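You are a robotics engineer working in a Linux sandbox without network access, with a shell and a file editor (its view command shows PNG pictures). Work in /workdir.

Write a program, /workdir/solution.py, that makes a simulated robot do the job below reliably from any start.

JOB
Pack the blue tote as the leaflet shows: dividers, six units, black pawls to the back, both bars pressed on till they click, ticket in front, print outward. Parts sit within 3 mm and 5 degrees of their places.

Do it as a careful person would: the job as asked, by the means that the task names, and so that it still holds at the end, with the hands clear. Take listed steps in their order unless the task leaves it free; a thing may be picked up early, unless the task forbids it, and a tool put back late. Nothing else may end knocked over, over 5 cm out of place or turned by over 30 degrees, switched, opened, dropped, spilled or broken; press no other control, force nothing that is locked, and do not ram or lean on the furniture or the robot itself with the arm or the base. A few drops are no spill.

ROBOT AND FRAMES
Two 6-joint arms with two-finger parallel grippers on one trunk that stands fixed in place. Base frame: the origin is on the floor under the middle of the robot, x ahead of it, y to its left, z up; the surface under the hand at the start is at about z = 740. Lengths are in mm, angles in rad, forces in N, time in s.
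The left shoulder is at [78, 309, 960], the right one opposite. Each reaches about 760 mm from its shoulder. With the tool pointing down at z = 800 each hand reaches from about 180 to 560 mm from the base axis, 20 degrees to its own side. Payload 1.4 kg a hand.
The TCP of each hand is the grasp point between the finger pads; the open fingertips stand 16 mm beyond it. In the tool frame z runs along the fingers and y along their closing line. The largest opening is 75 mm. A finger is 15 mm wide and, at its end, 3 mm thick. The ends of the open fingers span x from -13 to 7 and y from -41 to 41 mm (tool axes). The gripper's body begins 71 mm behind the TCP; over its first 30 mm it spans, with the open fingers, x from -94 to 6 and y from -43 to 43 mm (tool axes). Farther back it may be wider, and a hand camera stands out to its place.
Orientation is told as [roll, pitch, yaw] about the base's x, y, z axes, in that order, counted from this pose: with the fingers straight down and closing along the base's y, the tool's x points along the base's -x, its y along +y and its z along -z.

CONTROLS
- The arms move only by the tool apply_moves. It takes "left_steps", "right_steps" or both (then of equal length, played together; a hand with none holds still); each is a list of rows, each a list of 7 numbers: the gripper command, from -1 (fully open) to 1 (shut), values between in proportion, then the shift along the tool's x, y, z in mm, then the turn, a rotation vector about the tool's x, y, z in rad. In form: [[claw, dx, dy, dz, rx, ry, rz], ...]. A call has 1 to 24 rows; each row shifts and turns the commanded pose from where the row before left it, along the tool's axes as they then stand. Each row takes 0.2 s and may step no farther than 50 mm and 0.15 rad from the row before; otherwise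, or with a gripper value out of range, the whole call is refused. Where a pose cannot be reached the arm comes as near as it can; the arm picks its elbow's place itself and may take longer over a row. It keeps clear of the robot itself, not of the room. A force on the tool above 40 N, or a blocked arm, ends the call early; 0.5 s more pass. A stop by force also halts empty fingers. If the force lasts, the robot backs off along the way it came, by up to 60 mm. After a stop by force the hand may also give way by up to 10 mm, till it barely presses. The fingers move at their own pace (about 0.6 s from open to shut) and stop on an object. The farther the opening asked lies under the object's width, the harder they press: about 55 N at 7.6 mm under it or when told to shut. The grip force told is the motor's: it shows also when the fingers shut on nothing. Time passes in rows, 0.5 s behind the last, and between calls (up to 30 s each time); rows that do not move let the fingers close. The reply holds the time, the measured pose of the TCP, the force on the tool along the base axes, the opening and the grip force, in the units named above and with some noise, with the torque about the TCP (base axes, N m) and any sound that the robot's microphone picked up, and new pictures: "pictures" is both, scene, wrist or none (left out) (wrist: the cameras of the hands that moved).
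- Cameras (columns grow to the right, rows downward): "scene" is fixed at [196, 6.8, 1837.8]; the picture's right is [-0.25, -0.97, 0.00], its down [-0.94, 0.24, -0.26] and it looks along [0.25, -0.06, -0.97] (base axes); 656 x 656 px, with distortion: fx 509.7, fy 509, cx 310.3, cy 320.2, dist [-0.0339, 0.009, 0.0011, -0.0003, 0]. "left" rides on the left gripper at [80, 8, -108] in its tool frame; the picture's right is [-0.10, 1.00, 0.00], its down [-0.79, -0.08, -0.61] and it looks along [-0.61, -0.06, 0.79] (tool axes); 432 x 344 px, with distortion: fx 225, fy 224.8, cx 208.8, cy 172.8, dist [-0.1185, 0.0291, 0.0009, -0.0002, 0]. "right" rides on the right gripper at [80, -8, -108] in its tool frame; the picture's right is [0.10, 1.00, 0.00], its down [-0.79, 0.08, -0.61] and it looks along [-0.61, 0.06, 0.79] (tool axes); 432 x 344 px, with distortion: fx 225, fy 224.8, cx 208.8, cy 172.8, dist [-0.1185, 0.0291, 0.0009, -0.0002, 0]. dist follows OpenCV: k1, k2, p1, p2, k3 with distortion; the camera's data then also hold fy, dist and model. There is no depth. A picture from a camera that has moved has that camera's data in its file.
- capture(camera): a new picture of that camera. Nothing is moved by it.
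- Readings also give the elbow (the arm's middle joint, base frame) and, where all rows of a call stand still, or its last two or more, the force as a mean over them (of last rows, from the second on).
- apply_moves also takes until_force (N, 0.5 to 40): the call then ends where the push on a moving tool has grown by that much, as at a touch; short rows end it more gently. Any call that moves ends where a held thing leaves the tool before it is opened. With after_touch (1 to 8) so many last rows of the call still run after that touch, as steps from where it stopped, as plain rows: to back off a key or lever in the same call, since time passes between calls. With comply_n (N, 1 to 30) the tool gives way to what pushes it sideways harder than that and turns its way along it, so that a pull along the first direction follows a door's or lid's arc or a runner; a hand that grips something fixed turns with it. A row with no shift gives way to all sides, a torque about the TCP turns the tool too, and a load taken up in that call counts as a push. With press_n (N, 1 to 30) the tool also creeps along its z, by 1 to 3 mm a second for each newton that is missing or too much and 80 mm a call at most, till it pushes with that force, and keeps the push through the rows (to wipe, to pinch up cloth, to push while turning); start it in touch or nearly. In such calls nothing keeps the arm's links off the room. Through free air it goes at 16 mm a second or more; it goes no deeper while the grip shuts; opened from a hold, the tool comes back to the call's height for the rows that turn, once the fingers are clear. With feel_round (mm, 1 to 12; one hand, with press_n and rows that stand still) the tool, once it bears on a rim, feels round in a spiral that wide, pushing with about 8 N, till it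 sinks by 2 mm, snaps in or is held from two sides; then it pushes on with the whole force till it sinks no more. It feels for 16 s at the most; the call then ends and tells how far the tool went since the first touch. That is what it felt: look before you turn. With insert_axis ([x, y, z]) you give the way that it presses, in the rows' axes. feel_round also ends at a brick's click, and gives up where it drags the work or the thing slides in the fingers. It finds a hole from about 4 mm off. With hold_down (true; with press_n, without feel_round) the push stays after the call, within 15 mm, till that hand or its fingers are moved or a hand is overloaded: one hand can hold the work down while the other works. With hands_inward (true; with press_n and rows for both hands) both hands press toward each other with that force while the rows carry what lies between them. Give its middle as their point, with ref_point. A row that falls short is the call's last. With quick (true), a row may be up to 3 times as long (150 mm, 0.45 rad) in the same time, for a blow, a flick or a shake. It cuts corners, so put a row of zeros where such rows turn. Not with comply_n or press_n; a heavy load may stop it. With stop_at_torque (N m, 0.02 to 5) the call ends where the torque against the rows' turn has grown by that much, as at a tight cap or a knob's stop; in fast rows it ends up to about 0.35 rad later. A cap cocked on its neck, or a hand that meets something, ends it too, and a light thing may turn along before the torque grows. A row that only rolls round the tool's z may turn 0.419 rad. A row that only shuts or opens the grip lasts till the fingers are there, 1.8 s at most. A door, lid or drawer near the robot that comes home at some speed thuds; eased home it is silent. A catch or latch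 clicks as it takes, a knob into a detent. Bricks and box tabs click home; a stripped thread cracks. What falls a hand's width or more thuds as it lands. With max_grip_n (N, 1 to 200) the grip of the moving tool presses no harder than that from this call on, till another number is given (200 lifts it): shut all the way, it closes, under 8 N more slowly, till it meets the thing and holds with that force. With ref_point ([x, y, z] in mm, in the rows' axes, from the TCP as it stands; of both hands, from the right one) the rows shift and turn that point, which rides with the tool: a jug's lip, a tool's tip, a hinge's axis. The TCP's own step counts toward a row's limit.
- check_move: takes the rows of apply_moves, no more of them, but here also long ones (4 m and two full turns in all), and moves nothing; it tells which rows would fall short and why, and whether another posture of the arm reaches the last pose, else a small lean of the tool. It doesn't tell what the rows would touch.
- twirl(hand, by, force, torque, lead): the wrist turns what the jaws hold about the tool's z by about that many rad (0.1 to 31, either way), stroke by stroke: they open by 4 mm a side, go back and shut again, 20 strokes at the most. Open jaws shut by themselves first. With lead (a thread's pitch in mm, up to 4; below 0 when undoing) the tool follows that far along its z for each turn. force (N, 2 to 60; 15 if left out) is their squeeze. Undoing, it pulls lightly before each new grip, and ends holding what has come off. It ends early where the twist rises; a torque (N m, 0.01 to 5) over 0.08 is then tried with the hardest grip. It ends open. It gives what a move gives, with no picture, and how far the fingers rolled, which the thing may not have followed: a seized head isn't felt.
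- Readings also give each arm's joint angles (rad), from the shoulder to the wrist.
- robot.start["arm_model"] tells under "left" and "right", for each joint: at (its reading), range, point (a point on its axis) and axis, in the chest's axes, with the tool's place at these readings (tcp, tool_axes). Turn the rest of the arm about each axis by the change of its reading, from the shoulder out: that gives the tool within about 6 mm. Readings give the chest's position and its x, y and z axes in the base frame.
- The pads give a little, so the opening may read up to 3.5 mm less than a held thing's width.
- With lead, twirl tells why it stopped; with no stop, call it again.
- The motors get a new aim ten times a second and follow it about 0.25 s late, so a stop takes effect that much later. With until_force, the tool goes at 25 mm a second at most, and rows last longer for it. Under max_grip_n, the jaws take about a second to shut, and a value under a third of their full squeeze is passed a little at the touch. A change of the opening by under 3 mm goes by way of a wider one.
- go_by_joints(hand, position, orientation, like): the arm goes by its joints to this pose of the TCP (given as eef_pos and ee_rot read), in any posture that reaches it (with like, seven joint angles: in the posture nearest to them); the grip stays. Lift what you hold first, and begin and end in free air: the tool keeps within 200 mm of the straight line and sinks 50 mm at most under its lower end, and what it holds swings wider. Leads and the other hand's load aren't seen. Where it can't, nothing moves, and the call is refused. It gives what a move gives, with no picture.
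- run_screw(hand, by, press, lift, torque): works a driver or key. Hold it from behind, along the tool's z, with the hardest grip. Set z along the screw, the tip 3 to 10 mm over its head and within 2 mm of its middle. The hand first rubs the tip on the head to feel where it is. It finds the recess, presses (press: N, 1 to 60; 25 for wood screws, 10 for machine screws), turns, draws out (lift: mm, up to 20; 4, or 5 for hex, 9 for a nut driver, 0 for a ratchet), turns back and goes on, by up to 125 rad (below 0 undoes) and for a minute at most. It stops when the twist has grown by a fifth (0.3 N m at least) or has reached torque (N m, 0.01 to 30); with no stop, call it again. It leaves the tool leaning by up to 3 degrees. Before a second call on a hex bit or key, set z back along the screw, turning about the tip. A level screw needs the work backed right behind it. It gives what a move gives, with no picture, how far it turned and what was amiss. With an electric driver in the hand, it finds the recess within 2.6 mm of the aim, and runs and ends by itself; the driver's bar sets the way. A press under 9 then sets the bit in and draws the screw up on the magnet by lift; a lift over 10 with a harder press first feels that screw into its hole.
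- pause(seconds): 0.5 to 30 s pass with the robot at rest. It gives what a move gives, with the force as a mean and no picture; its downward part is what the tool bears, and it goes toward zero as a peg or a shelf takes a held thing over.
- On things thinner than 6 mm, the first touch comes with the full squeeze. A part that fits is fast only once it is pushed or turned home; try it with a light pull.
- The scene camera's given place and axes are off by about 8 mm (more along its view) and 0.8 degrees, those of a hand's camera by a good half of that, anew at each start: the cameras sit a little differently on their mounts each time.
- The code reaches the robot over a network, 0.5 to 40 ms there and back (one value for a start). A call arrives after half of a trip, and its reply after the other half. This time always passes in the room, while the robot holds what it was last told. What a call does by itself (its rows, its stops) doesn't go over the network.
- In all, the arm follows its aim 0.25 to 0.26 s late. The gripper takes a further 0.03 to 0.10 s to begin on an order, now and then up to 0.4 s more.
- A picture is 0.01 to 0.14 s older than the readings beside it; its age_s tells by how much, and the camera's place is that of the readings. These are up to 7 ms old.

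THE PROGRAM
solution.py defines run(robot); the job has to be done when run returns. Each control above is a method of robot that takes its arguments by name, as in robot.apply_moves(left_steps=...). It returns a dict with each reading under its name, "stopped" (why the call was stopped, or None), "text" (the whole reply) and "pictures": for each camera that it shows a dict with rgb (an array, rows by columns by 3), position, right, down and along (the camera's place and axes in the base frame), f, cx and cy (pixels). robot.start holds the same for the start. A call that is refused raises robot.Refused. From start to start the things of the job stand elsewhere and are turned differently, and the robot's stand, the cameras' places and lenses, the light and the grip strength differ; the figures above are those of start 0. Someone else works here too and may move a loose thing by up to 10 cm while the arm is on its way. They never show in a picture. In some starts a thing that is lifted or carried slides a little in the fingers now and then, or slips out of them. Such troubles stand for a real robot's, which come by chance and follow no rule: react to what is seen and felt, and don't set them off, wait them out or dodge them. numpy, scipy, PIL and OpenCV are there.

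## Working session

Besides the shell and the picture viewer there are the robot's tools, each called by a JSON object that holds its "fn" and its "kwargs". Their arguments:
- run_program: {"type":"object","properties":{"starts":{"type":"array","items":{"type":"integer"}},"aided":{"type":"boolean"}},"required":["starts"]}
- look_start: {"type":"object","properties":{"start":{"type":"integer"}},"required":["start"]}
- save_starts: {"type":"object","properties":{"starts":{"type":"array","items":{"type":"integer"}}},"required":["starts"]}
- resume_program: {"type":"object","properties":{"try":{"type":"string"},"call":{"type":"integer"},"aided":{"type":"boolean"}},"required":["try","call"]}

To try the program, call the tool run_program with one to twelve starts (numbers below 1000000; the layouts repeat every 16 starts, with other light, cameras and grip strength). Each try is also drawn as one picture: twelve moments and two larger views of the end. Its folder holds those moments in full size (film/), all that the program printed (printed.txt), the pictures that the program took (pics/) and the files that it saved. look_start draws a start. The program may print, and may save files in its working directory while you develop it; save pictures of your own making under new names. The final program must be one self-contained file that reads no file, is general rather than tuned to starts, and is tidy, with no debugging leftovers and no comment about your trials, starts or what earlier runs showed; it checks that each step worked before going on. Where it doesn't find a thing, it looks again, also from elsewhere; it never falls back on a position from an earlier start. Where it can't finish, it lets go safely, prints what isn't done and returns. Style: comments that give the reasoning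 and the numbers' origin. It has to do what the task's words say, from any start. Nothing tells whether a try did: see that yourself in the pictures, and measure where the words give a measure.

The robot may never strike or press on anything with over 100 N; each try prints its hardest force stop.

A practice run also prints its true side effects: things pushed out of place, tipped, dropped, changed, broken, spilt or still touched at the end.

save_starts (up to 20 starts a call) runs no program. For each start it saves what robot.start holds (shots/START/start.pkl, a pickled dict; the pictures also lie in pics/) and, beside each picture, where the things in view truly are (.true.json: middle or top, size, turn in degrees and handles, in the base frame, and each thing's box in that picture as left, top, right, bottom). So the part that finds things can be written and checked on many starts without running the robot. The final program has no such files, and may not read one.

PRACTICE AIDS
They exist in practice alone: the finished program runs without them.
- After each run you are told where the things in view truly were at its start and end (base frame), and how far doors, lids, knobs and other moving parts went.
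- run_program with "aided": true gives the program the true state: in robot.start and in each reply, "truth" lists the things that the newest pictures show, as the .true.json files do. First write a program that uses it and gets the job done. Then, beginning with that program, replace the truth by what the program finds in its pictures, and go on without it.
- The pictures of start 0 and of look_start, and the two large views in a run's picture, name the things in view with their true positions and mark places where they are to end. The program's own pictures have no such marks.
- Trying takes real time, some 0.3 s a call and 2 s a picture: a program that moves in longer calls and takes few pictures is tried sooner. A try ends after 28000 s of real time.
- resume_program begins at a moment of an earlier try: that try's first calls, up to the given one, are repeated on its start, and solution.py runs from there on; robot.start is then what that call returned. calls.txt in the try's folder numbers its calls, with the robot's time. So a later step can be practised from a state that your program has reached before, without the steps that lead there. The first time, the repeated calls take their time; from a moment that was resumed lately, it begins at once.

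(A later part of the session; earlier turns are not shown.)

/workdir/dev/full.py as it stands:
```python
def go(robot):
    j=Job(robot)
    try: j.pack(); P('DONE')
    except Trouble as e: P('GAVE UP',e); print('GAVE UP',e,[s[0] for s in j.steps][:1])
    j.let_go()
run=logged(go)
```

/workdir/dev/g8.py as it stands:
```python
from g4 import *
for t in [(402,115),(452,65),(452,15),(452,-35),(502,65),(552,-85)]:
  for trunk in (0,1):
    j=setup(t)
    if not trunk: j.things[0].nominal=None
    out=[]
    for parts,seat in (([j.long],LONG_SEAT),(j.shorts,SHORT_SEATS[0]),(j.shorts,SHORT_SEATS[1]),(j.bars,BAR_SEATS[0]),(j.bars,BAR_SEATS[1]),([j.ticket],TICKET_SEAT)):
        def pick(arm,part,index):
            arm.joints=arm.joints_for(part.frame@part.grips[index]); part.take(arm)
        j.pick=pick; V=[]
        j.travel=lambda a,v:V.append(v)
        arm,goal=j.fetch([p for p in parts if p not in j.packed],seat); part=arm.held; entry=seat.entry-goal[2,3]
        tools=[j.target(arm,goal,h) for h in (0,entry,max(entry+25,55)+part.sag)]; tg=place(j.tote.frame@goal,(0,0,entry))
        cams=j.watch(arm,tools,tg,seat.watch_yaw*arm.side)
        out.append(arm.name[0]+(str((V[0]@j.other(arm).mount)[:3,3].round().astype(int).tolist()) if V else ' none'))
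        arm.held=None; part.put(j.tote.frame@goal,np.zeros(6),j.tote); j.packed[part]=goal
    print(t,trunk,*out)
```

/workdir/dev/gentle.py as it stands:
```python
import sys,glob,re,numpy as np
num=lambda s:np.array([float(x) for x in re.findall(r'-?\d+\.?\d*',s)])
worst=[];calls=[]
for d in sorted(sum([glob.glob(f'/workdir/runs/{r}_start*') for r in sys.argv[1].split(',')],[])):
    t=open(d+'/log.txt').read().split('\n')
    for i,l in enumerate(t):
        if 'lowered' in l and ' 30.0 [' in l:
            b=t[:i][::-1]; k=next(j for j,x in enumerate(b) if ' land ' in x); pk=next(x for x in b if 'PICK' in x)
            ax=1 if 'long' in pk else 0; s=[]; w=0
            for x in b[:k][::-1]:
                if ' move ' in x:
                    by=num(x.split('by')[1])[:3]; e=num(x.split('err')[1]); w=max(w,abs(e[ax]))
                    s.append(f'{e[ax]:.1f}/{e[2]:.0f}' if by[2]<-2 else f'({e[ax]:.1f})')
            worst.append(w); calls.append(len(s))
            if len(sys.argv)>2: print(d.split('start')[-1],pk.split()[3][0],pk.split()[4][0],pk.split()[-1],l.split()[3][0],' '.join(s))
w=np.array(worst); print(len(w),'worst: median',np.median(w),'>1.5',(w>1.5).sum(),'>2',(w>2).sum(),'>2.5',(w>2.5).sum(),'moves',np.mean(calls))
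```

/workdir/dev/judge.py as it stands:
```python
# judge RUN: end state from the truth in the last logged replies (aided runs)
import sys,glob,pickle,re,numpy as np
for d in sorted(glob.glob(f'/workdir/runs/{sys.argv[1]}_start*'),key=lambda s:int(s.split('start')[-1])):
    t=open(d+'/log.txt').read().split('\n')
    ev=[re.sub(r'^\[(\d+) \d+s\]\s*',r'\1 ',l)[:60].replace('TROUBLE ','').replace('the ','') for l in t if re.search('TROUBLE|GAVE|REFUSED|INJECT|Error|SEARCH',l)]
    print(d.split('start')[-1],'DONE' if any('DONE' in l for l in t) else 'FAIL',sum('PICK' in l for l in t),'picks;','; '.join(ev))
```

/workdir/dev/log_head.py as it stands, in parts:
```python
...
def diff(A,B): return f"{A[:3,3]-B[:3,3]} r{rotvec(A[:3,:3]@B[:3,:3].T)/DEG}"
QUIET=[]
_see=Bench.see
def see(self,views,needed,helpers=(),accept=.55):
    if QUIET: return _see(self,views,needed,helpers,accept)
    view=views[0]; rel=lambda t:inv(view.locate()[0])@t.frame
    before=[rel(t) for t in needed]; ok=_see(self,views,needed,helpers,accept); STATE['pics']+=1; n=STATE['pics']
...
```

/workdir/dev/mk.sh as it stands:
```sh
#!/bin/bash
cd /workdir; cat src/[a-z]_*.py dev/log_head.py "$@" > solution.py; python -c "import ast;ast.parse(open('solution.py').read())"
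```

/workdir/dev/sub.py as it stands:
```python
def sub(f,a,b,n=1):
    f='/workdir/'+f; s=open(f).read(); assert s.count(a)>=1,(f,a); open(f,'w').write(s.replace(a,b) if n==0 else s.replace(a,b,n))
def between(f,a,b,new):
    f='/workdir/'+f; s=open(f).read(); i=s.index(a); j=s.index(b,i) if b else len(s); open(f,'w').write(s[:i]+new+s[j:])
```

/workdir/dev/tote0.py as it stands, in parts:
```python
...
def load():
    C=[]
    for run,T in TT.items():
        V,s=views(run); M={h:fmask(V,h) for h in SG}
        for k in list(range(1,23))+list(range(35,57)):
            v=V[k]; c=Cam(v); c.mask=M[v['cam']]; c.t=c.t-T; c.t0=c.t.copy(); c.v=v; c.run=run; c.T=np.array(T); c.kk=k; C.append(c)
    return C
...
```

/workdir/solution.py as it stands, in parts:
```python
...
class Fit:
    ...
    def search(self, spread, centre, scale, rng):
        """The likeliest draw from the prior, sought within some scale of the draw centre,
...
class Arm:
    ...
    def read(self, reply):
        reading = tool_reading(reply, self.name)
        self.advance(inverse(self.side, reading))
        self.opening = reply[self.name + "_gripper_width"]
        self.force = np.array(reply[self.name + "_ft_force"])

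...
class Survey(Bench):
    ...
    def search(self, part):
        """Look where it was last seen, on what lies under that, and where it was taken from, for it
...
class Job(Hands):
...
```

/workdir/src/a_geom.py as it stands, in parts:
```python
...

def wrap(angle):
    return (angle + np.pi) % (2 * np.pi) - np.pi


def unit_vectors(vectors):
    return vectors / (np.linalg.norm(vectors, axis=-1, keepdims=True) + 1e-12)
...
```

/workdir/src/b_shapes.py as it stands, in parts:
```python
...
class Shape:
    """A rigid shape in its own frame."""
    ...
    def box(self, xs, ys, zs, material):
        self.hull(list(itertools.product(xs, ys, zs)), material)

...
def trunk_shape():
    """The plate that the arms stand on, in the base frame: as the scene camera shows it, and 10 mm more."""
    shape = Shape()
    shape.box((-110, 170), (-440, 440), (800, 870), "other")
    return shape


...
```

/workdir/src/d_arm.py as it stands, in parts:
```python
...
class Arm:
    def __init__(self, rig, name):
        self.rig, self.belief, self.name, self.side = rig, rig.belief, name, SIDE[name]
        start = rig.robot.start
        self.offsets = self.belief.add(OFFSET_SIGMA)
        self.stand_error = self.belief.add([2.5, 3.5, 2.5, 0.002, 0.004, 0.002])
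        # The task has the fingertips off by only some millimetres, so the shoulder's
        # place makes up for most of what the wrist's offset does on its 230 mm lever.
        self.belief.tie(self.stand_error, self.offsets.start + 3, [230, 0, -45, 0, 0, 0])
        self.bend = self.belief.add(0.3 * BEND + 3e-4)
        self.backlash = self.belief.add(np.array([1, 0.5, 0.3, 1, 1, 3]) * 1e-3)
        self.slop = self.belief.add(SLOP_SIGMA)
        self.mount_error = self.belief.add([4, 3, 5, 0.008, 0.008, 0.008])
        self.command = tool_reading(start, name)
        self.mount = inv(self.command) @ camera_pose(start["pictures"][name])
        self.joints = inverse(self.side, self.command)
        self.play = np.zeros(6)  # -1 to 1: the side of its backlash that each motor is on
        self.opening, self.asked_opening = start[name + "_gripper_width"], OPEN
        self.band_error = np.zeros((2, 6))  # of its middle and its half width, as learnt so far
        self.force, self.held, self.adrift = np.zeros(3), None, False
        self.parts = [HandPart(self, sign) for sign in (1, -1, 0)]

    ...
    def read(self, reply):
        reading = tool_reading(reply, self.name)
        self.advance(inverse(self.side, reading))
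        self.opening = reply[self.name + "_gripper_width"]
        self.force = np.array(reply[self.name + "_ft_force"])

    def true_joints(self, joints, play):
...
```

View /workdir/v/body.png

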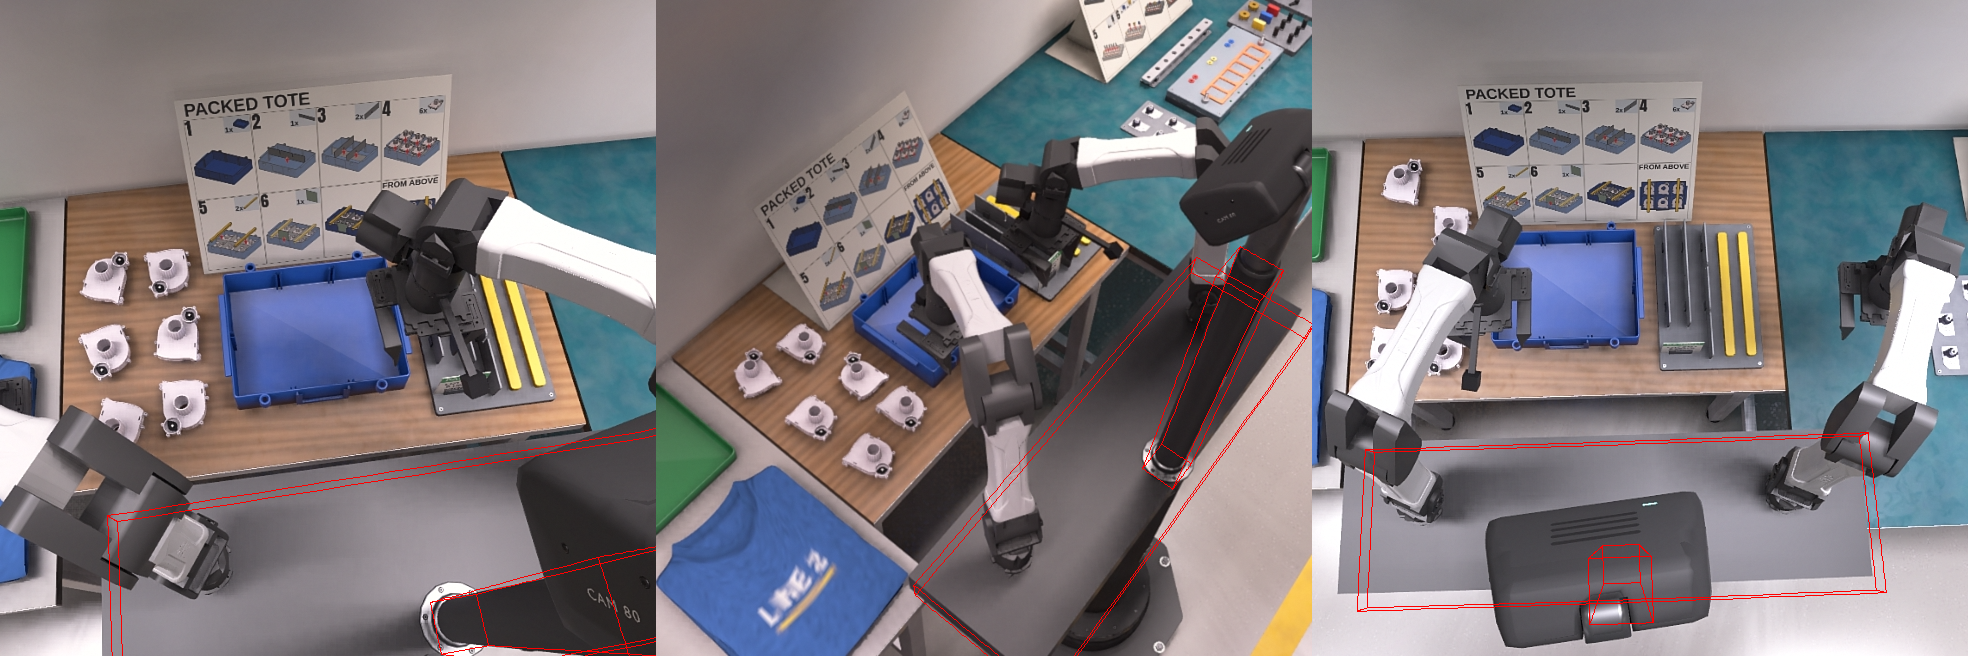

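```bash
cd /workdir/dev; cat > ed.py <<'E'
from sub import *
sub('src/b_shapes.py','''    """The plate that the arms stand on, in the base frame: as the scene camera shows it, and 10 mm more."""
    shape = Shape()
    shape.box((-110, 170), (-440, 440), (800, 870), "other")
''','''    """The plate under the arms and the mast on it, in the base frame: as the scene camera shows
    them, and 10 mm more."""
    shape = Shape()
    shape.box((-110, 170), (-440, 440), (800, 870), "other")
    shape.box((-80, 0), (-40, 40), (870, 1400), "other")
''')
E
python ed.py; python g8.py | grep ") 1 " | head -2; cd ..; sed -n 135,215p src/a_geom.py; sed -n 60,330p src/c_vision.py
```

```text
(402, 115) 1 r[140, 335, 967] l[322, -137, 1023] r[322, 367, 1023] l[345, -118, 907] r[349, 329, 1036] l[-10, 88, 944]
(452, 65) 1 r[265, 333, 894] r[367, 425, 894] r[372, 317, 1023] r[395, 476, 907] r[399, 279, 1036] r[23, 182, 962]

    0.04 rad at each end is left for the command's lead over the friction.
    """
    inside = np.minimum(joints - JOINT_LOW, JOINT_HIGH - joints).min(-1) - 0.04
    return np.minimum(inside, joints[..., 2] - ELBOW_LOW)


def gravity_torques(tool, points, directions):
    """Torque of the arm's own weight at each joint (N m), from rough link masses."""
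    centres = [(points[1] + points[2]) / 2, (points[2] + points[3]) / 2, points[4],
               place(tool, (-35, 0, -100))]
    torques = np.zeros(6)
    for centre, mass, last in zip(centres, (1.4, 1.0, 0.8, 0.7), (2, 3, 4, 6)):
        lever = centre - points[:last]
        torques[:last] += 9.81e-3 * mass * (
            lever[:, 0] * directions[:last, 1] - lever[:, 1] * directions[:last, 0])
    return torques


# ----------------------------------------------------------------------------
# One Kalman filter for everything that is not known exactly
# ----------------------------------------------------------------------------


class Belief:
    """Mean and covariance of all unknowns: the arms' errors and the things' poses.

    Frames report their pose together with a 6 x n matrix that tells how they
    move (shift at the origin, then turn) when the unknowns change.
    """

    def __init__(self):
        self.mean = np.zeros(0)
        self.cov = np.zeros((0, 0))

    def add(self, sigmas):
        block = slice(len(self.mean), len(self.mean) + len(sigmas))
        self.mean = np.r_[self.mean, np.zeros(len(sigmas))]
        self.cov = np.pad(self.cov, (0, len(sigmas)))
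        self.reset(block, sigmas)
        return block

    def copy(self):
        return self.mean.copy(), self.cov.copy()

    def restore(self, state):
        self.mean, self.cov = (part.copy() for part in state)

    def reset(self, block, sigmas):
        self.fade(block, np.zeros(len(sigmas)), sigmas)

    def fade(self, block, keep, sigmas):
        """Keep only a share of what is known of a block; the rest goes back to its prior."""
        self.mean[block] *= keep
        self.cov[block] *= keep[:, None]
        self.cov[:, block] *= keep
        self.loosen(block, np.sqrt(1 - keep**2) * sigmas)

    def loosen(self, block, sigmas):
        self.cov[block, block] += np.diag(np.square(sigmas))

    def tie(self, block, index, gains):
        """Let a block follow another unknown, besides its own spread."""
        self.cov[block] += np.outer(gains, self.cov[index])
        self.cov[:, block] += np.outer(self.cov[:, index], gains)

    def frame(self, parent, motion, nominal, block):
        """A frame that lies at nominal in its parent, but for the errors in block."""
        error = self.mean[block]
        frame = parent @ pose(nominal[:3, 3] + error[:3], rot(error[3:]) @ nominal[:3, :3])
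        motion = np.zeros((6, len(self.mean))) if motion is None else motion.copy()
        axes = parent[:3, :3]
        motion[:3, block] = np.c_[axes, np.cross(frame[:3, 3], axes.T).T]
        motion[3:, block] = np.c_[np.zeros((3, 3)), axes]
        return frame, motion

    def project(self, points):
        return self.pixels(place(inv(self.locate()[0]), points))

    def inside(self, pixels, border=3):
        size = np.array(self.image.shape[1::-1])
        return ((pixels > border) & (pixels < size - 1 - border)).all(-1)

    def sample(self, pixels):
        maps = pixels.astype(np.float32).reshape(len(pixels), -1, 2)
        colours = cv2.remap(self.image, maps, None, cv2.INTER_CUBIC,
                            borderMode=cv2.BORDER_REPLICATE)
        return colours.reshape(pixels.shape[:-1] + (3,))


def camera_pose(picture):
    axes = np.array([picture["right"], picture["down"], picture["along"]], float).T
    return pose(picture["position"], Rotation.from_matrix(axes).as_matrix())


def trace_all(bodies, origin, rays):
    """Shape.trace over (shape, frame) pairs, with the table's wood under them all."""
    depth = np.where(rays[:, 2] < 0, (TABLE_Z - 1 - origin[2]) / (rays[:, 2] - 1e-9), np.inf)
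    material = np.where(rays[:, 2] < 0, MATERIAL["wood"], MATERIAL["other"])
    top, owner = np.zeros(len(rays), bool), np.full(len(rays), -1)
    for k, (shape, frame) in enumerate(bodies):
        hit = shape.trace(place(inv(frame), origin), rays @ frame[:3, :3])
        nearer = hit[0] < depth
        depth[nearer], material[nearer], top[nearer] = (part[nearer] for part in hit)
        owner[nearer] = k
    return depth, material, top, owner


STEP = 0.5  # px between the values of a profile across an edge


class Edges:
    """The visible edge samples of some things in one view, and the picture across each."""

    def __init__(self, view, things, hiding):
        self.view, self.things = view, things
        camera = view.locate()[0]
        origin = camera[:3, 3]
        frames = [thing.frame for thing in things]
        self.owner = np.concatenate([np.full(len(t.shape.points), k) for k, t in enumerate(things)])
        self.local = np.concatenate([t.shape.points for t in things])
        self.weights = np.concatenate([t.shape.weights for t in things])
        points = np.concatenate([place(f, t.shape.points) for f, t in zip(frames, things)])
        tangents = np.concatenate([t.shape.tangents @ f[:3, :3].T for f, t in zip(frames, things)])
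        seen_from = place(inv(camera), points)
        across = np.cross(unit_vectors(points - origin), tangents)
        # An edge that points nearly at the camera has no clear direction in the picture.
        keep = np.nonzero((seen_from[:, 2] > 25) & view.inside(view.pixels(seen_from))
                          & (np.linalg.norm(across, axis=1) > 0.25))[0]
        points, tangents = points[keep], tangents[keep]
        across = unit_vectors(across[keep]) * seen_from[keep, 2:] / view.focal[0]  # one pixel

        # What lies on the edge, and 1.5 and 3.5 px to each side of it?
        rays = np.concatenate([points + k * across for k in (-1.5, 0, 1.5, -3.5, 3.5)]) - origin
        bodies = [(t.shape, f) for t, f in zip(things, frames)] + hiding
        depth, material, top, body = (part.reshape(5, -1) for part in trace_all(bodies, origin, rays))
        ahead = (1 - depth) * np.linalg.norm(points - origin, axis=1)  # mm in front of the edge
        own = body == self.owner[keep]
        clear = (ahead[1] < 1.5) & ((ahead < 8) | own).all(0) & (own[0] | own[2])
        # A faint edge within one colour is drowned by a change of colour close by.
        clear &= (material[0] != material[2]) | (material[3:] == material[0]).all(0)
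        swap = (own[2] & ~own[0]) | (own[2] & (ahead[2] > ahead[0]))
        rows = np.arange(len(keep))
        inner, outer = np.where(swap, 2, 0), np.where(swap, 0, 2)
        self.choose_cues(material[inner, rows][clear], material[outer, rows][clear],
                         top[inner, rows][clear], top[outer, rows][clear])
        keep, points = keep[clear], points[clear]
        self.owner, self.local, self.weights = self.owner[keep], self.local[keep], self.weights[keep]
        self.pixels = view.project(points)
        self.along = unit_vectors(view.project(points + 0.1 * tangents[clear]) - self.pixels)
        outward = view.project(points + np.where(swap, -1, 1)[clear, None] * across[clear]) - self.pixels
        self.normal = unit_vectors(outward - self.along * (outward * self.along).sum(1, keepdims=True))

    def choose_cues(self, inner, outer, inner_top, outer_top):
        """Between unlike hues, use the colour mix that is blind to the shading of the inner
        side. Between like hues use brightness, with its sign where that is known."""
        a, b = unit_vectors(RGB[inner]), unit_vectors(RGB[outer])
        alike = (a * b).sum(1, keepdims=True)
        # Yellow is so bright that it is better told from the other side, in light or shade.
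        blind = np.where((inner == MATERIAL["yellow"])[:, None], b * alike - a, b - a * alike)
        self.by_hue = np.linalg.norm(blind, axis=1) > 0.15
        self.by_hue &= (inner != MATERIAL["black"]) & (outer != MATERIAL["black"])
        self.mix = np.where(self.by_hue[:, None], unit_vectors(blind), a)
        ratio = np.log(RGB[outer].sum(1) / RGB[inner].sum(1))
        lit_from_above = (inner == outer) * (1.0 * outer_top - inner_top)
        self.sign = np.where(self.by_hue, 1, np.where(abs(ratio) > 0.5, np.sign(ratio), lit_from_above))

    def predict(self):
        """Each sample's offset from where its profile was taken, and its slope by the unknowns."""
        camera, camera_motion = self.view.locate()
        back = inv(camera)
        offsets = np.zeros(len(self.owner))
        slopes = np.zeros((len(self.owner), camera_motion.shape[1]))
        for k, thing in enumerate(self.things):
            mine = self.owner == k
            frame, motion = thing.locate()
            points = place(frame, self.local[mine])
            probes = place(back, points + 0.05 * np.r_[np.zeros((1, 3)), np.eye(3)][:, None])
            across = ((self.view.pixels(probes) - self.pixels[mine]) * self.normal[mine]).sum(-1)
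            gradient = (across[1:] - across[0]).T / 0.05
            offsets[mine] = across[0]
            slopes[mine] = np.c_[gradient, np.cross(points, gradient)] @ (motion - camera_motion)
        return offsets, slopes

    def profiles(self, offsets):
        """At these offsets (px) across each edge: a score (0 to 1) of how much the place
        looks like the edge, and the plain gradient, whose peak gives its place."""
        middle = self.pixels[:, None] + offsets[:, None] * self.normal[:, None]
        colours = np.mean([self.view.sample(middle + k * self.along[:, None]) for k in (-1.2, 0, 1.2)], 0)
        channel = (colours * self.mix[:, None]).sum(-1)
        bright = np.linalg.norm(colours, axis=-1) + 30
        cue = np.where(self.by_hue[:, None], channel / bright / 0.04, np.log(bright) / 0.07)
        score, slope = (
            np.where(self.sign[:, None] == 0, abs(change), change * self.sign[:, None])
            for change in (gaussian_filter1d(values, 0.8 / STEP, order=1, mode="nearest") / STEP
                           for values in (cue, channel)))
        peak = np.zeros(score.shape, bool)
        peak[:, 1:-1] = (slope[:, 1:-1] >= slope[:, :-2]) & (slope[:, 1:-1] > slope[:, 2:])
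        return np.tanh(np.maximum(score, 0)) * (self.view.inside(middle, 1) & peak & (slope > 1.0)), slope


EDGE_SIGMA = 0.6  # px: with it a whole edge errs by 0.35 px, as rounded rims do
SURE = 0.65  # a rating; right fits find 0.7 to 0.9 of the edges, half-right ones under 0.6


class Fit:
    """One try to fit things to some views. The belief's mean is prior + root @ draw."""

    def __init__(self, belief, views, things, hiding, root, rng):
        prior = belief.mean.copy()
        self.things, self.draw, self.shares, self.rating = things, np.zeros(len(prior)), {}, 0.0
        for scale in (np.inf, 5.0, 0.0, 0.0):  # px; edges are chosen anew after each stage
            belief.mean = prior + root @ self.draw
            self.edges = [Edges(view, things, hiding(view)) for view in views]
            self.edges = [edges for edges in self.edges if len(edges.owner) >= 8]
            if not self.edges:
                self.shares = {}
                break
            self.owner, self.weights, self.by_hue = self.gather(lambda e: (e.owner, e.weights, e.by_hue))
            spread = self.gather(Edges.predict)[1] @ root
            doubt = np.percentile(np.linalg.norm(spread, axis=1), 90)
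            if scale == np.inf:
                self.doubt = doubt
            if scale and doubt > 0.8:
                self.measure(min(3.5 * min(doubt, scale) + 2, 110))
                axes = np.linalg.svd(spread, full_matrices=False)[2][:6 * len(things)]
                self.draw += axes.T @ self.search(spread @ axes.T, axes @ self.draw, scale, rng)
            else:
                self.measure(4)
            for width in (3.0, 2.0, 2.0, 1.4, 1.4) if scale else (1.4, 1.2, 1.0):
                belief.mean = prior + root @ self.draw
                self.refine(root, width)
            if doubt <= 0.8 and scale < np.inf:
                break
        belief.mean = prior

    def gather(self, function):
        """The arrays that function gives for each view's edges, joined."""
        return [np.concatenate(arrays) for arrays in zip(*map(function, self.edges))]

    def measure(self, reach):
        self.offsets = np.arange(-np.ceil(reach) - 3, np.ceil(reach) + 3.1, STEP)
        self.score, self.slope = self.gather(lambda edges: edges.profiles(self.offsets))

    def match(self, expected, width):
        """The best edge near each expected offset, and its score."""
        nearness = np.exp(-0.5 * ((self.offsets - expected[:, None]) / width) ** 2)
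        best = np.clip((self.score * nearness).argmax(1), 1, len(self.offsets) - 2)
        rows = np.arange(len(best))
        before, at, after = (self.slope[rows, best + k] for k in (-1, 0, 1))
        fraction = np.clip(0.5 * (before - after) / np.minimum(before - 2 * at + after, -1e-6), -1, 1)
        return self.offsets[best] + STEP * fraction, self.score[rows, best]

    def search(self, spread, centre, scale, rng):
        """The likeliest draw from the prior, sought within some scale of the draw centre,
        at which the profiles were taken. spread turns draws into offsets (px).

        Annealing: draws are rated on blurred scores, and the best are shaken and
        rated again on sharper ones.
        """
        size = np.sqrt(np.mean(spread**2, 0))
        steps = rng.normal(size=(900, len(size))) * np.minimum(1.2, scale / (size + 1e-9))
        steps[0] = 0
        worth = np.where(self.by_hue, 1.0, 0.5) * np.sqrt(self.weights)
        worth *= 60 / worth.sum()  # a full match outweighs any draw that the prior allows
        blur = max(min(size.max(), scale) / 4, 1.0)
        while True:
            cells = blur / STEP
            scores = gaussian_filter1d(maximum_filter1d(self.score, 2 * int(cells) + 1), cells * 0.6)
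            index = np.rint((steps @ spread.T - self.offsets[0]) / STEP).astype(int)
            rating = scores[np.arange(len(scores)), np.clip(index, 0, len(self.offsets) - 1)] @ worth
            best = steps[np.argsort(0.5 * ((centre + steps) ** 2).sum(1) - rating)[:45]]
            if blur < 0.6:
                return best[0]
            shake = np.minimum(blur / (size + 1e-9), 0.6) * rng.normal(size=(855, len(size)))
            steps = np.r_[best, np.repeat(best, 19, 0) + shake * rng.uniform(0.3, 1.2, (855, 1))]
            blur *= 0.75

    def refine(self, root, width):
        """A robust Gauss-Newton step toward the edges found within width (px)."""
        expected, slopes = self.gather(Edges.predict)
        found, score = self.match(expected, width)
        spread, miss = slopes @ root, found - expected
        weights = self.weights * score / EDGE_SIGMA**2 / (1 + (miss / (0.6 * width)) ** 2) ** 2
        self.normal = np.eye(len(self.draw)) + spread.T @ (spread * weights[:, None])
        self.draw = np.linalg.solve(self.normal, spread.T @ (weights * (miss + spread @ self.draw)))
        self.good = (abs(miss) < 1.0) & (score > 0.3)
        self.shares = {}
        for k, thing in enumerate(self.things):
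            mine = self.owner == k
            if mine.sum() >= 8:
                self.shares[thing] = np.average(self.good[mine], weights=self.weights[mine])
        # A few edges may fit by chance, so some are counted as missed in any case.
        self.rating = self.good @ self.weights / (self.weights.sum() + 5) - self.draw @ self.draw / 300


def observe(belief, views, things, hiding, accept):
    """Update the belief from some views, and give the best fit, with the share of edges found
    of each thing that is in view. Nothing changes unless all of those reach the share accept.

    hiding(view) lists the (shape, frame) pairs of all else that may cover an edge.
    """
    rng = np.random.default_rng(0)
    values, vectors = np.linalg.eigh(belief.cov)
    root = vectors * np.sqrt(np.maximum(values, 0))
    fits = [Fit(belief, views, things, hiding, root, rng)]
    while len(fits) < 4 and fits[-1].shares and fits[-1].rating < SURE and fits[0].doubt > 2:
        fits.append(Fit(belief, views, things, hiding, root, rng))
    best = max(fits, key=lambda fit: fit.rating)
    if best.shares and min(best.shares.values()) >= accept:
        belief.mean = belief.mean + root @ best.draw
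        belief.cov = root @ np.linalg.solve(best.normal, root.T)
    return best


def sweep(view, shape, height, centre, radius, yaws):
    """Coarse search for an upright shape whose frame lies at this height: its likeness (up
    to 1) and frame at the best few places within radius of centre, the best first.

    The picture is flattened onto the plane of the shape's middle and correlated with
    a rendering of the shape at centre.
    """
    origin, cell = view.locate()[0][:3, 3], 2.0
    middle = np.r_[centre[:2], height + (shape.low[2] + shape.high[2]) / 2]
    size = np.linalg.norm(np.maximum(-shape.low, shape.high)[:2]) + 12
    half, extra = int(size / cell), int(radius / cell)
    steps = cell * np.arange(-half - extra, half + extra + 1)
    points = middle + np.stack(np.meshgrid(steps, steps, [0.0], indexing="ij"), -1)[:, :, 0]
    pixels = view.project(points)
    ground = np.sqrt(np.maximum(view.sample(pixels), 0))  # the root tames highlights
    rays = points[extra:-extra, extra:-extra].reshape(-1, 3) - origin
    likeness = []
    for yaw in yaws:
        _, material, top, owner = trace_all([(shape, flat(*centre[:2], height, yaw))], origin, rays)
        colours = np.sqrt(RGB[material] * np.where(top | (owner < 0), 1.0, 0.6)[:, None])
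        template = cv2.GaussianBlur(colours.reshape(2 * half + 1, -1, 3).astype(np.float32), (0, 0), 0.8)
        mask = cv2.dilate((owner == 0).reshape(2 * half + 1, -1).astype(np.uint8), np.ones((11, 11)))
        likeness.append(cv2.matchTemplate(ground, template, cv2.TM_CCOEFF_NORMED, mask=mask))
    likeness = np.nan_to_num(np.array(likeness), posinf=0) * view.inside(pixels[half:-half, half:-half])
    best = likeness.max(0)
    apart = int(min(shape.high[:2] - shape.low[:2]) / cell) | 1
    peaks = np.argwhere((best == cv2.dilate(best, np.ones((apart, apart)))) & (best > 0))
    peaks = sorted(peaks, key=lambda peak: -best[tuple(peak)])[:12]
    return [(best[i, j], flat(*(centre[:2] + cell * (np.array([i, j]) - extra)), height,
                              yaws[likeness[:, i, j].argmax()])) for i, j in peaks]
```

```bash
cd /workdir; cp -r src bak/src_j; dev/mk.sh dev/full.py
```

```text
(no output)
```

{"fn": "run_program", "kwargs": {"starts": [141,134], "aided": true}}

```text
start 141: the program ran to its end; ended at 868 s after 498 calls; force stops 0; side effects: none; picture: runs/041_start141/film.png
truly, at the start (base frame, mm): long divider middle [390.0, -153.0, 777.0], turned 0.0 degrees; short divider middle [425.0, -77.0, 777.0], turned 0.0 degrees; short divider middle [411.0, -123.0, 777.0], turned 1.0 degrees; finished ratchet unit middle [306.0, 329.0, 767.0], turned 0.0 degrees; finished ratchet unit middle [283.0, 432.0, 767.0], turned -17.0 degrees; finished ratchet unit middle [427.0, 333.0, 767.0], turned 175.0 degrees; finished ratchet unit middle [416.0, 446.0, 767.0], turned 18.0 degrees; finished ratchet unit middle [548.0, 342.0, 767.0], turned 6.0 degrees; finished ratchet unit middle [550.0, 449.0, 767.0], turned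 166.0 degrees; lot ticket middle [278.0, -98.0, 789.0], turned -90.0 degrees; yellow stacking bar middle [390.0, -191.0, 753.0], turned -90.0 degrees; yellow stacking bar middle [390.0, -231.0, 753.0], turned -90.0 degrees; blue tote middle [402.0, 115.0, 772.0], turned -90.0 degrees; leaflet middle [642.0, 75.0, 873.0], turned -90.0 degrees; folded blue t-shirt middle [269.0, 703.0, 769.0], turned -89.0 degrees
truly, at the end (base frame, mm): long divider middle [403.0, 115.0, 769.0], turned 90.0 degrees; short divider middle [403.0, 159.0, 769.0], turned 0.0 degrees; short divider middle [403.0, 71.0, 769.0], turned 0.0 degrees; finished ratchet unit middle [456.0, 114.0, 771.0], turned -180.0 degrees; finished ratchet unit middle [350.0, 26.0, 771.0], turned 180.0 degrees; finished ratchet unit middle [455.0, 26.0, 771.0], turned 180.0 degrees; finished ratchet unit middle [456.0, 204.0, 771.0], turned -180.0 degrees; finished ratchet unit middle [351.0, 204.0, 771.0], turned 180.0 degrees; finished ratchet unit middle [351.0, 116.0, 771.0], turned 180.0 degrees; lot ticket middle [295.0, 116.0, 791.0], turned -90.0 degrees; yellow stacking bar middle [404.0, 204.0, 805.0], turned -90.0 degrees; yellow stacking bar middle [403.0, 26.0, 805.0], turned -90.0 degrees; jack board middle [254.0, -617.0, 755.0], turned -90.0 degrees; jack board middle [320.0, -617.0, 755.0], turned -90.0 degrees; folded blue t-shirt middle [269.0, 703.0, 769.0], turned -89.0 degrees; jack board middle [254.0, -677.0, 755.0], turned -90.0 degrees

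start 134: the program ran to its end; ended at 946 s after 558 calls; force stops 0; side effects: none; picture: runs/041_start134/film.png
truly, at the start (base frame, mm): long divider middle [490.0, -303.0, 777.0], turned 0.0 degrees; short divider middle [525.0, -227.0, 777.0], turned 0.0 degrees; short divider middle [506.0, -253.0, 777.0], turned -1.0 degrees; finished ratchet unit middle [402.0, 175.0, 767.0], turned -1.0 degrees; finished ratchet unit middle [382.0, 287.0, 767.0], turned 12.0 degrees; finished ratchet unit middle [516.0, 180.0, 767.0], turned -178.0 degrees; finished ratchet unit middle [518.0, 298.0, 767.0], turned 5.0 degrees; finished ratchet unit middle [650.0, 194.0, 767.0], turned 5.0 degrees; finished ratchet unit middle [676.0, 306.0, 767.0], turned 165.0 degrees; lot ticket middle [378.0, -248.0, 789.0], turned -90.0 degrees; yellow stacking bar middle [490.0, -341.0, 753.0], turned -90.0 degrees; yellow stacking bar middle [490.0, -381.0, 753.0], turned -90.0 degrees; folded blue t-shirt middle [369.0, 553.0, 769.0], turned -89.0 degrees; folded blue t-shirt middle [376.0, 556.0, 749.0], turned -91.0 degrees; jack board middle [354.0, -767.0, 755.0], turned -90.0 degrees; jack board middle [420.0, -767.0, 755.0], turned -90.0 degrees
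truly, at the end (base frame, mm): long divider middle [501.0, -35.0, 769.0], turned 90.0 degrees; short divider middle [502.0, -79.0, 769.0], turned 0.0 degrees; short divider middle [502.0, 10.0, 769.0], turned 0.0 degrees; finished ratchet unit middle [554.0, -35.0, 771.0], turned -180.0 degrees; finished ratchet unit middle [553.0, 54.0, 771.0], turned -179.0 degrees; finished ratchet unit middle [555.0, -124.0, 771.0], turned -180.0 degrees; finished ratchet unit middle [449.0, -36.0, 771.0], turned -179.0 degrees; finished ratchet unit middle [448.0, 54.0, 771.0], turned -180.0 degrees; finished ratchet unit middle [450.0, -124.0, 771.0], turned -180.0 degrees; lot ticket middle [395.0, -35.0, 791.0], turned -90.0 degrees; yellow stacking bar middle [502.0, -124.0, 805.0], turned -90.0 degrees; yellow stacking bar middle [502.0, 54.0, 805.0], turned -90.0 degrees; folded blue t-shirt middle [369.0, 553.0, 769.0], turned -89.0 degrees; folded blue t-shirt middle [376.0, 556.0, 749.0], turned -91.0 degrees; jack board middle [354.0, -767.0, 755.0], turned -90.0 degrees; jack board middle [420.0, -767.0, 755.0], turned -90.0 degrees
```

```bash
cd /workdir; ls runs | tail -2; python dev/judge.py 041; python dev/gentle.py 041 v
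```

```text
041_start134
041_start141
134 DONE 15 picks; 
141 DONE 12 picks; 
134 r l 20 T 0.5/0 0.0/1 0.0/-2 -0.0/-3 (0.2)
134 r s 20 T (0.6) 0.0/1 -0.3/-0 -0.3/1 -0.2/1 -0.1/0 -0.0/0
134 r s 20 T 1.5/2 (1.8) (1.3) 0.3/-2 0.5/-1 0.5/1 0.1/1 0.4/1
141 r l 20 T (-0.0) -0.5/0 -0.2/-0 -0.2/-1 -0.1/0 0.0/-0
141 l s 20 T (0.5) 0.1/0 -0.0/1 1.4/1 (1.1) -0.2/-0 2.2/1 (2.2) (1.2) -0.5/-1
141 r s 20 T 0.5/0 -1.1/-2 (-0.3) -0.0/0 -0.1/-1 -0.2/1
6 worst: median 0.8500000000000001 >1.5 2 >2 1 >2.5 0 moves 7.0
```

```bash
cd /workdir; cat src/[a-z]_*.py > solution.py; cat > dev/tidy.py <<'E'
import ast,re,collections,tokenize,io
s=open('/workdir/solution.py').read(); t=ast.parse(s)
names=collections.Counter(k.string for k in tokenize.generate_tokens(io.StringIO(s).readline) if k.type==tokenize.NAME)
defs={n.name for n in ast.walk(t) if isinstance(n,(ast.FunctionDef,ast.ClassDef))}|{n.id for n in ast.walk(t) if isinstance(n,ast.Name) and isinstance(n.ctx,ast.Store)}
print('once',[d for d in defs if names[d]<2])
st={n.attr for n in ast.walk(t) if isinstance(n,ast.Attribute) and isinstance(n.ctx,ast.Store)}; ld={n.attr for n in ast.walk(t) if isinstance(n,ast.Attribute) and isinstance(n.ctx,ast.Load)}
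print('attrs never read',st-ld)
for f in ast.walk(t):
    if isinstance(f,ast.FunctionDef):
        used={n.id for n in ast.walk(f) if isinstance(n,ast.Name) and isinstance(n.ctx,ast.Load)}
        un=({a.arg for a in f.args.args}|{n.id for n in ast.walk(f) if isinstance(n,ast.Name) and isinstance(n.ctx,ast.Store)})-used-{'self','_'}
        if un: print(f.name,un)
print('long',[i+1 for i,l in enumerate(s.split('\n')) if len(l)>120], 'lines',s.count('\n'))
print([l.strip() for l in s.split('\n') if re.search(r'\bopen\(|pickle|print\(|truth|TODO|trial|earlier|\bruns\b',l)])
E
python dev/tidy.py; grep -h "TROUBLE.*not where" runs/0[234]*/log.txt | sed 's/^\[[^]]*\]//' | sort | uniq -c; grep -A40 "TROUBLE.*not where" runs/0[34]*/log.txt | grep -E "SEARCH|FOUND" | sed 's/log.txt.//; s/runs.//; s/  */ /g' | cut -c1-110
```

```text
once ['wrap', 'run']
attrs never read {'force'}
take_stock {'attempt'}
latch_bar {'attempt'}
inspect_units {'attempt'}
long [] lines 2260
['print(f"Not finished: {trouble}. Not done: {\', \'.join(f\'{n} x {name}\' for name, n in counts.items())}.")']
      2  TROUBLE the short divider is not where it was
     16  TROUBLE the tote is not where it was
     16  TROUBLE the unit is not where it was
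031_start53/[221 381s] SEARCH unit [462.2 276.5 742.3] r[-0.4 -0.7 19.3]
031_start53/[234 407s] FOUND [486.5 294.3 740. ] r[ 0. 0. 19.7]
032_start54/[222 394s] SEARCH unit [677.3 302.7 739.9] r[ 0. 0. -14.5]
032_start54/[233 414s] FOUND [762.5 322.3 740. ] r[-0. -0. -8.1]
032_start60/[88 190s] SEARCH short divider [ 470. -231.6 752. ] r[ 0. -0. -0.7]
032_start62/[433 738s] SEARCH unit [701.4 139.9 740. ] r[ -0. -0. -176.]
032_start62/[445 762s] FOUND [623.7 119.5 740. ] r[ 0. 0. 177.7]
032_start63/[372 667s] SEARCH unit [621.9 286.6 740. ] r[ 0. 0. -179.3]
032_start63/[384 691s] FOUND [634.8 341.6 740. ] r[ 0. 0. 165.6]
032_start80/[206 360s] SEARCH unit [435.8 124.3 740.1] r[ -0. -0. -169.3]
032_start80/[220 396s] FOUND [524. 100.9 740. ] r[ -0. -0. -175.3]
033_start67/[172 303s] SEARCH unit [427.4 189.8 740. ] r[ 0. -0. 177.5]
033_start67/[185 334s] FOUND [454.1 176.3 740. ] r[ 0. -0. 178.4]
037_start121/[296 516s] SEARCH unit [442.5 180.5 740. ] r[ 0. -0. 175.3]
037_start121/[309 546s] FOUND [473.8 253.4 740. ] r[ 0. 0. 178.7]
037_start125/[363 667s] SEARCH unit [553.2 447.6 739.9] r[ -0. 0. -13.3]
037_start125/[375 690s] FOUND [609.9 425.8 740. ] r[-0. 0. -9.7]
037_start127/[225 411s] SEARCH unit [380.9 392.8 740. ] r[ 0. -0. -170.]
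037_start127/[240 448s] FOUND [361.8 415.3 740. ] r[ -0. -0. -168.]
037_start131/[159 309s] SEARCH short divider [ 575.5 -240. 751.5] r[0.3 0. 2.8]
037_start131/[179 352s] SEARCH short divider [ 575.5 -240. 751.5] r[0.3 0. 2.8]
037_start131/[199 404s] SEARCH short divider [ 575.5 -240. 751.5] r[0.3 0. 2.8]
037_start131/[219 454s] SEARCH short divider [ 575.5 -240. 751.5] r[0.3 0. 2.8]
040_start143/[408 713s] SEARCH unit [619.8 286.1 740. ] r[ 0. 0. 179.4]
040_start143/[420 739s] FOUND [697.9 322.6 740. ] r[ 0. 0. 173.6]
```

```bash
cd /workdir/dev; cat > ed.py <<'E'
from sub import *
sub('src/a_geom.py','''def wrap(angle):
    return (angle + np.pi) % (2 * np.pi) - np.pi


''','')
sub('src/d_arm.py','self.force, self.held, self.adrift = np.zeros(3), None, False','self.held, self.adrift = None, False')
sub('src/d_arm.py','''        self.force = np.array(reply[self.name + "_ft_force"])
''','')
sub('dev/log_head.py','QUIET=[]\n','''QUIET=[]
_read=Arm.read
def read(self,reply): _read(self,reply); self.force=np.array(reply[self.name+"_ft_force"])
Arm.read=read
''')
E
python ed.py; cd ..; cat src/[a-z]_*.py > solution.py; python dev/tidy.py; python -c "
import solution,pickle
class F: start=pickle.load(open('shots/0/start.pkl','rb'))
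j=solution.Job(F); print(len(j.steps))"; rm -rf __pycache__; cp -r src bak/src_k; cp solution.py bak/clean_042.py; md5sum solution.py
```

```text
once ['run']
attrs never read set()
take_stock {'attempt'}
latch_bar {'attempt'}
inspect_units {'attempt'}
long [] lines 2255
['print(f"Not finished: {trouble}. Not done: {\', \'.join(f\'{n} x {name}\' for name, n in counts.items())}.")']
16
2cf416cbaf34e24cd279f8a8e59ec71d  solution.py
```

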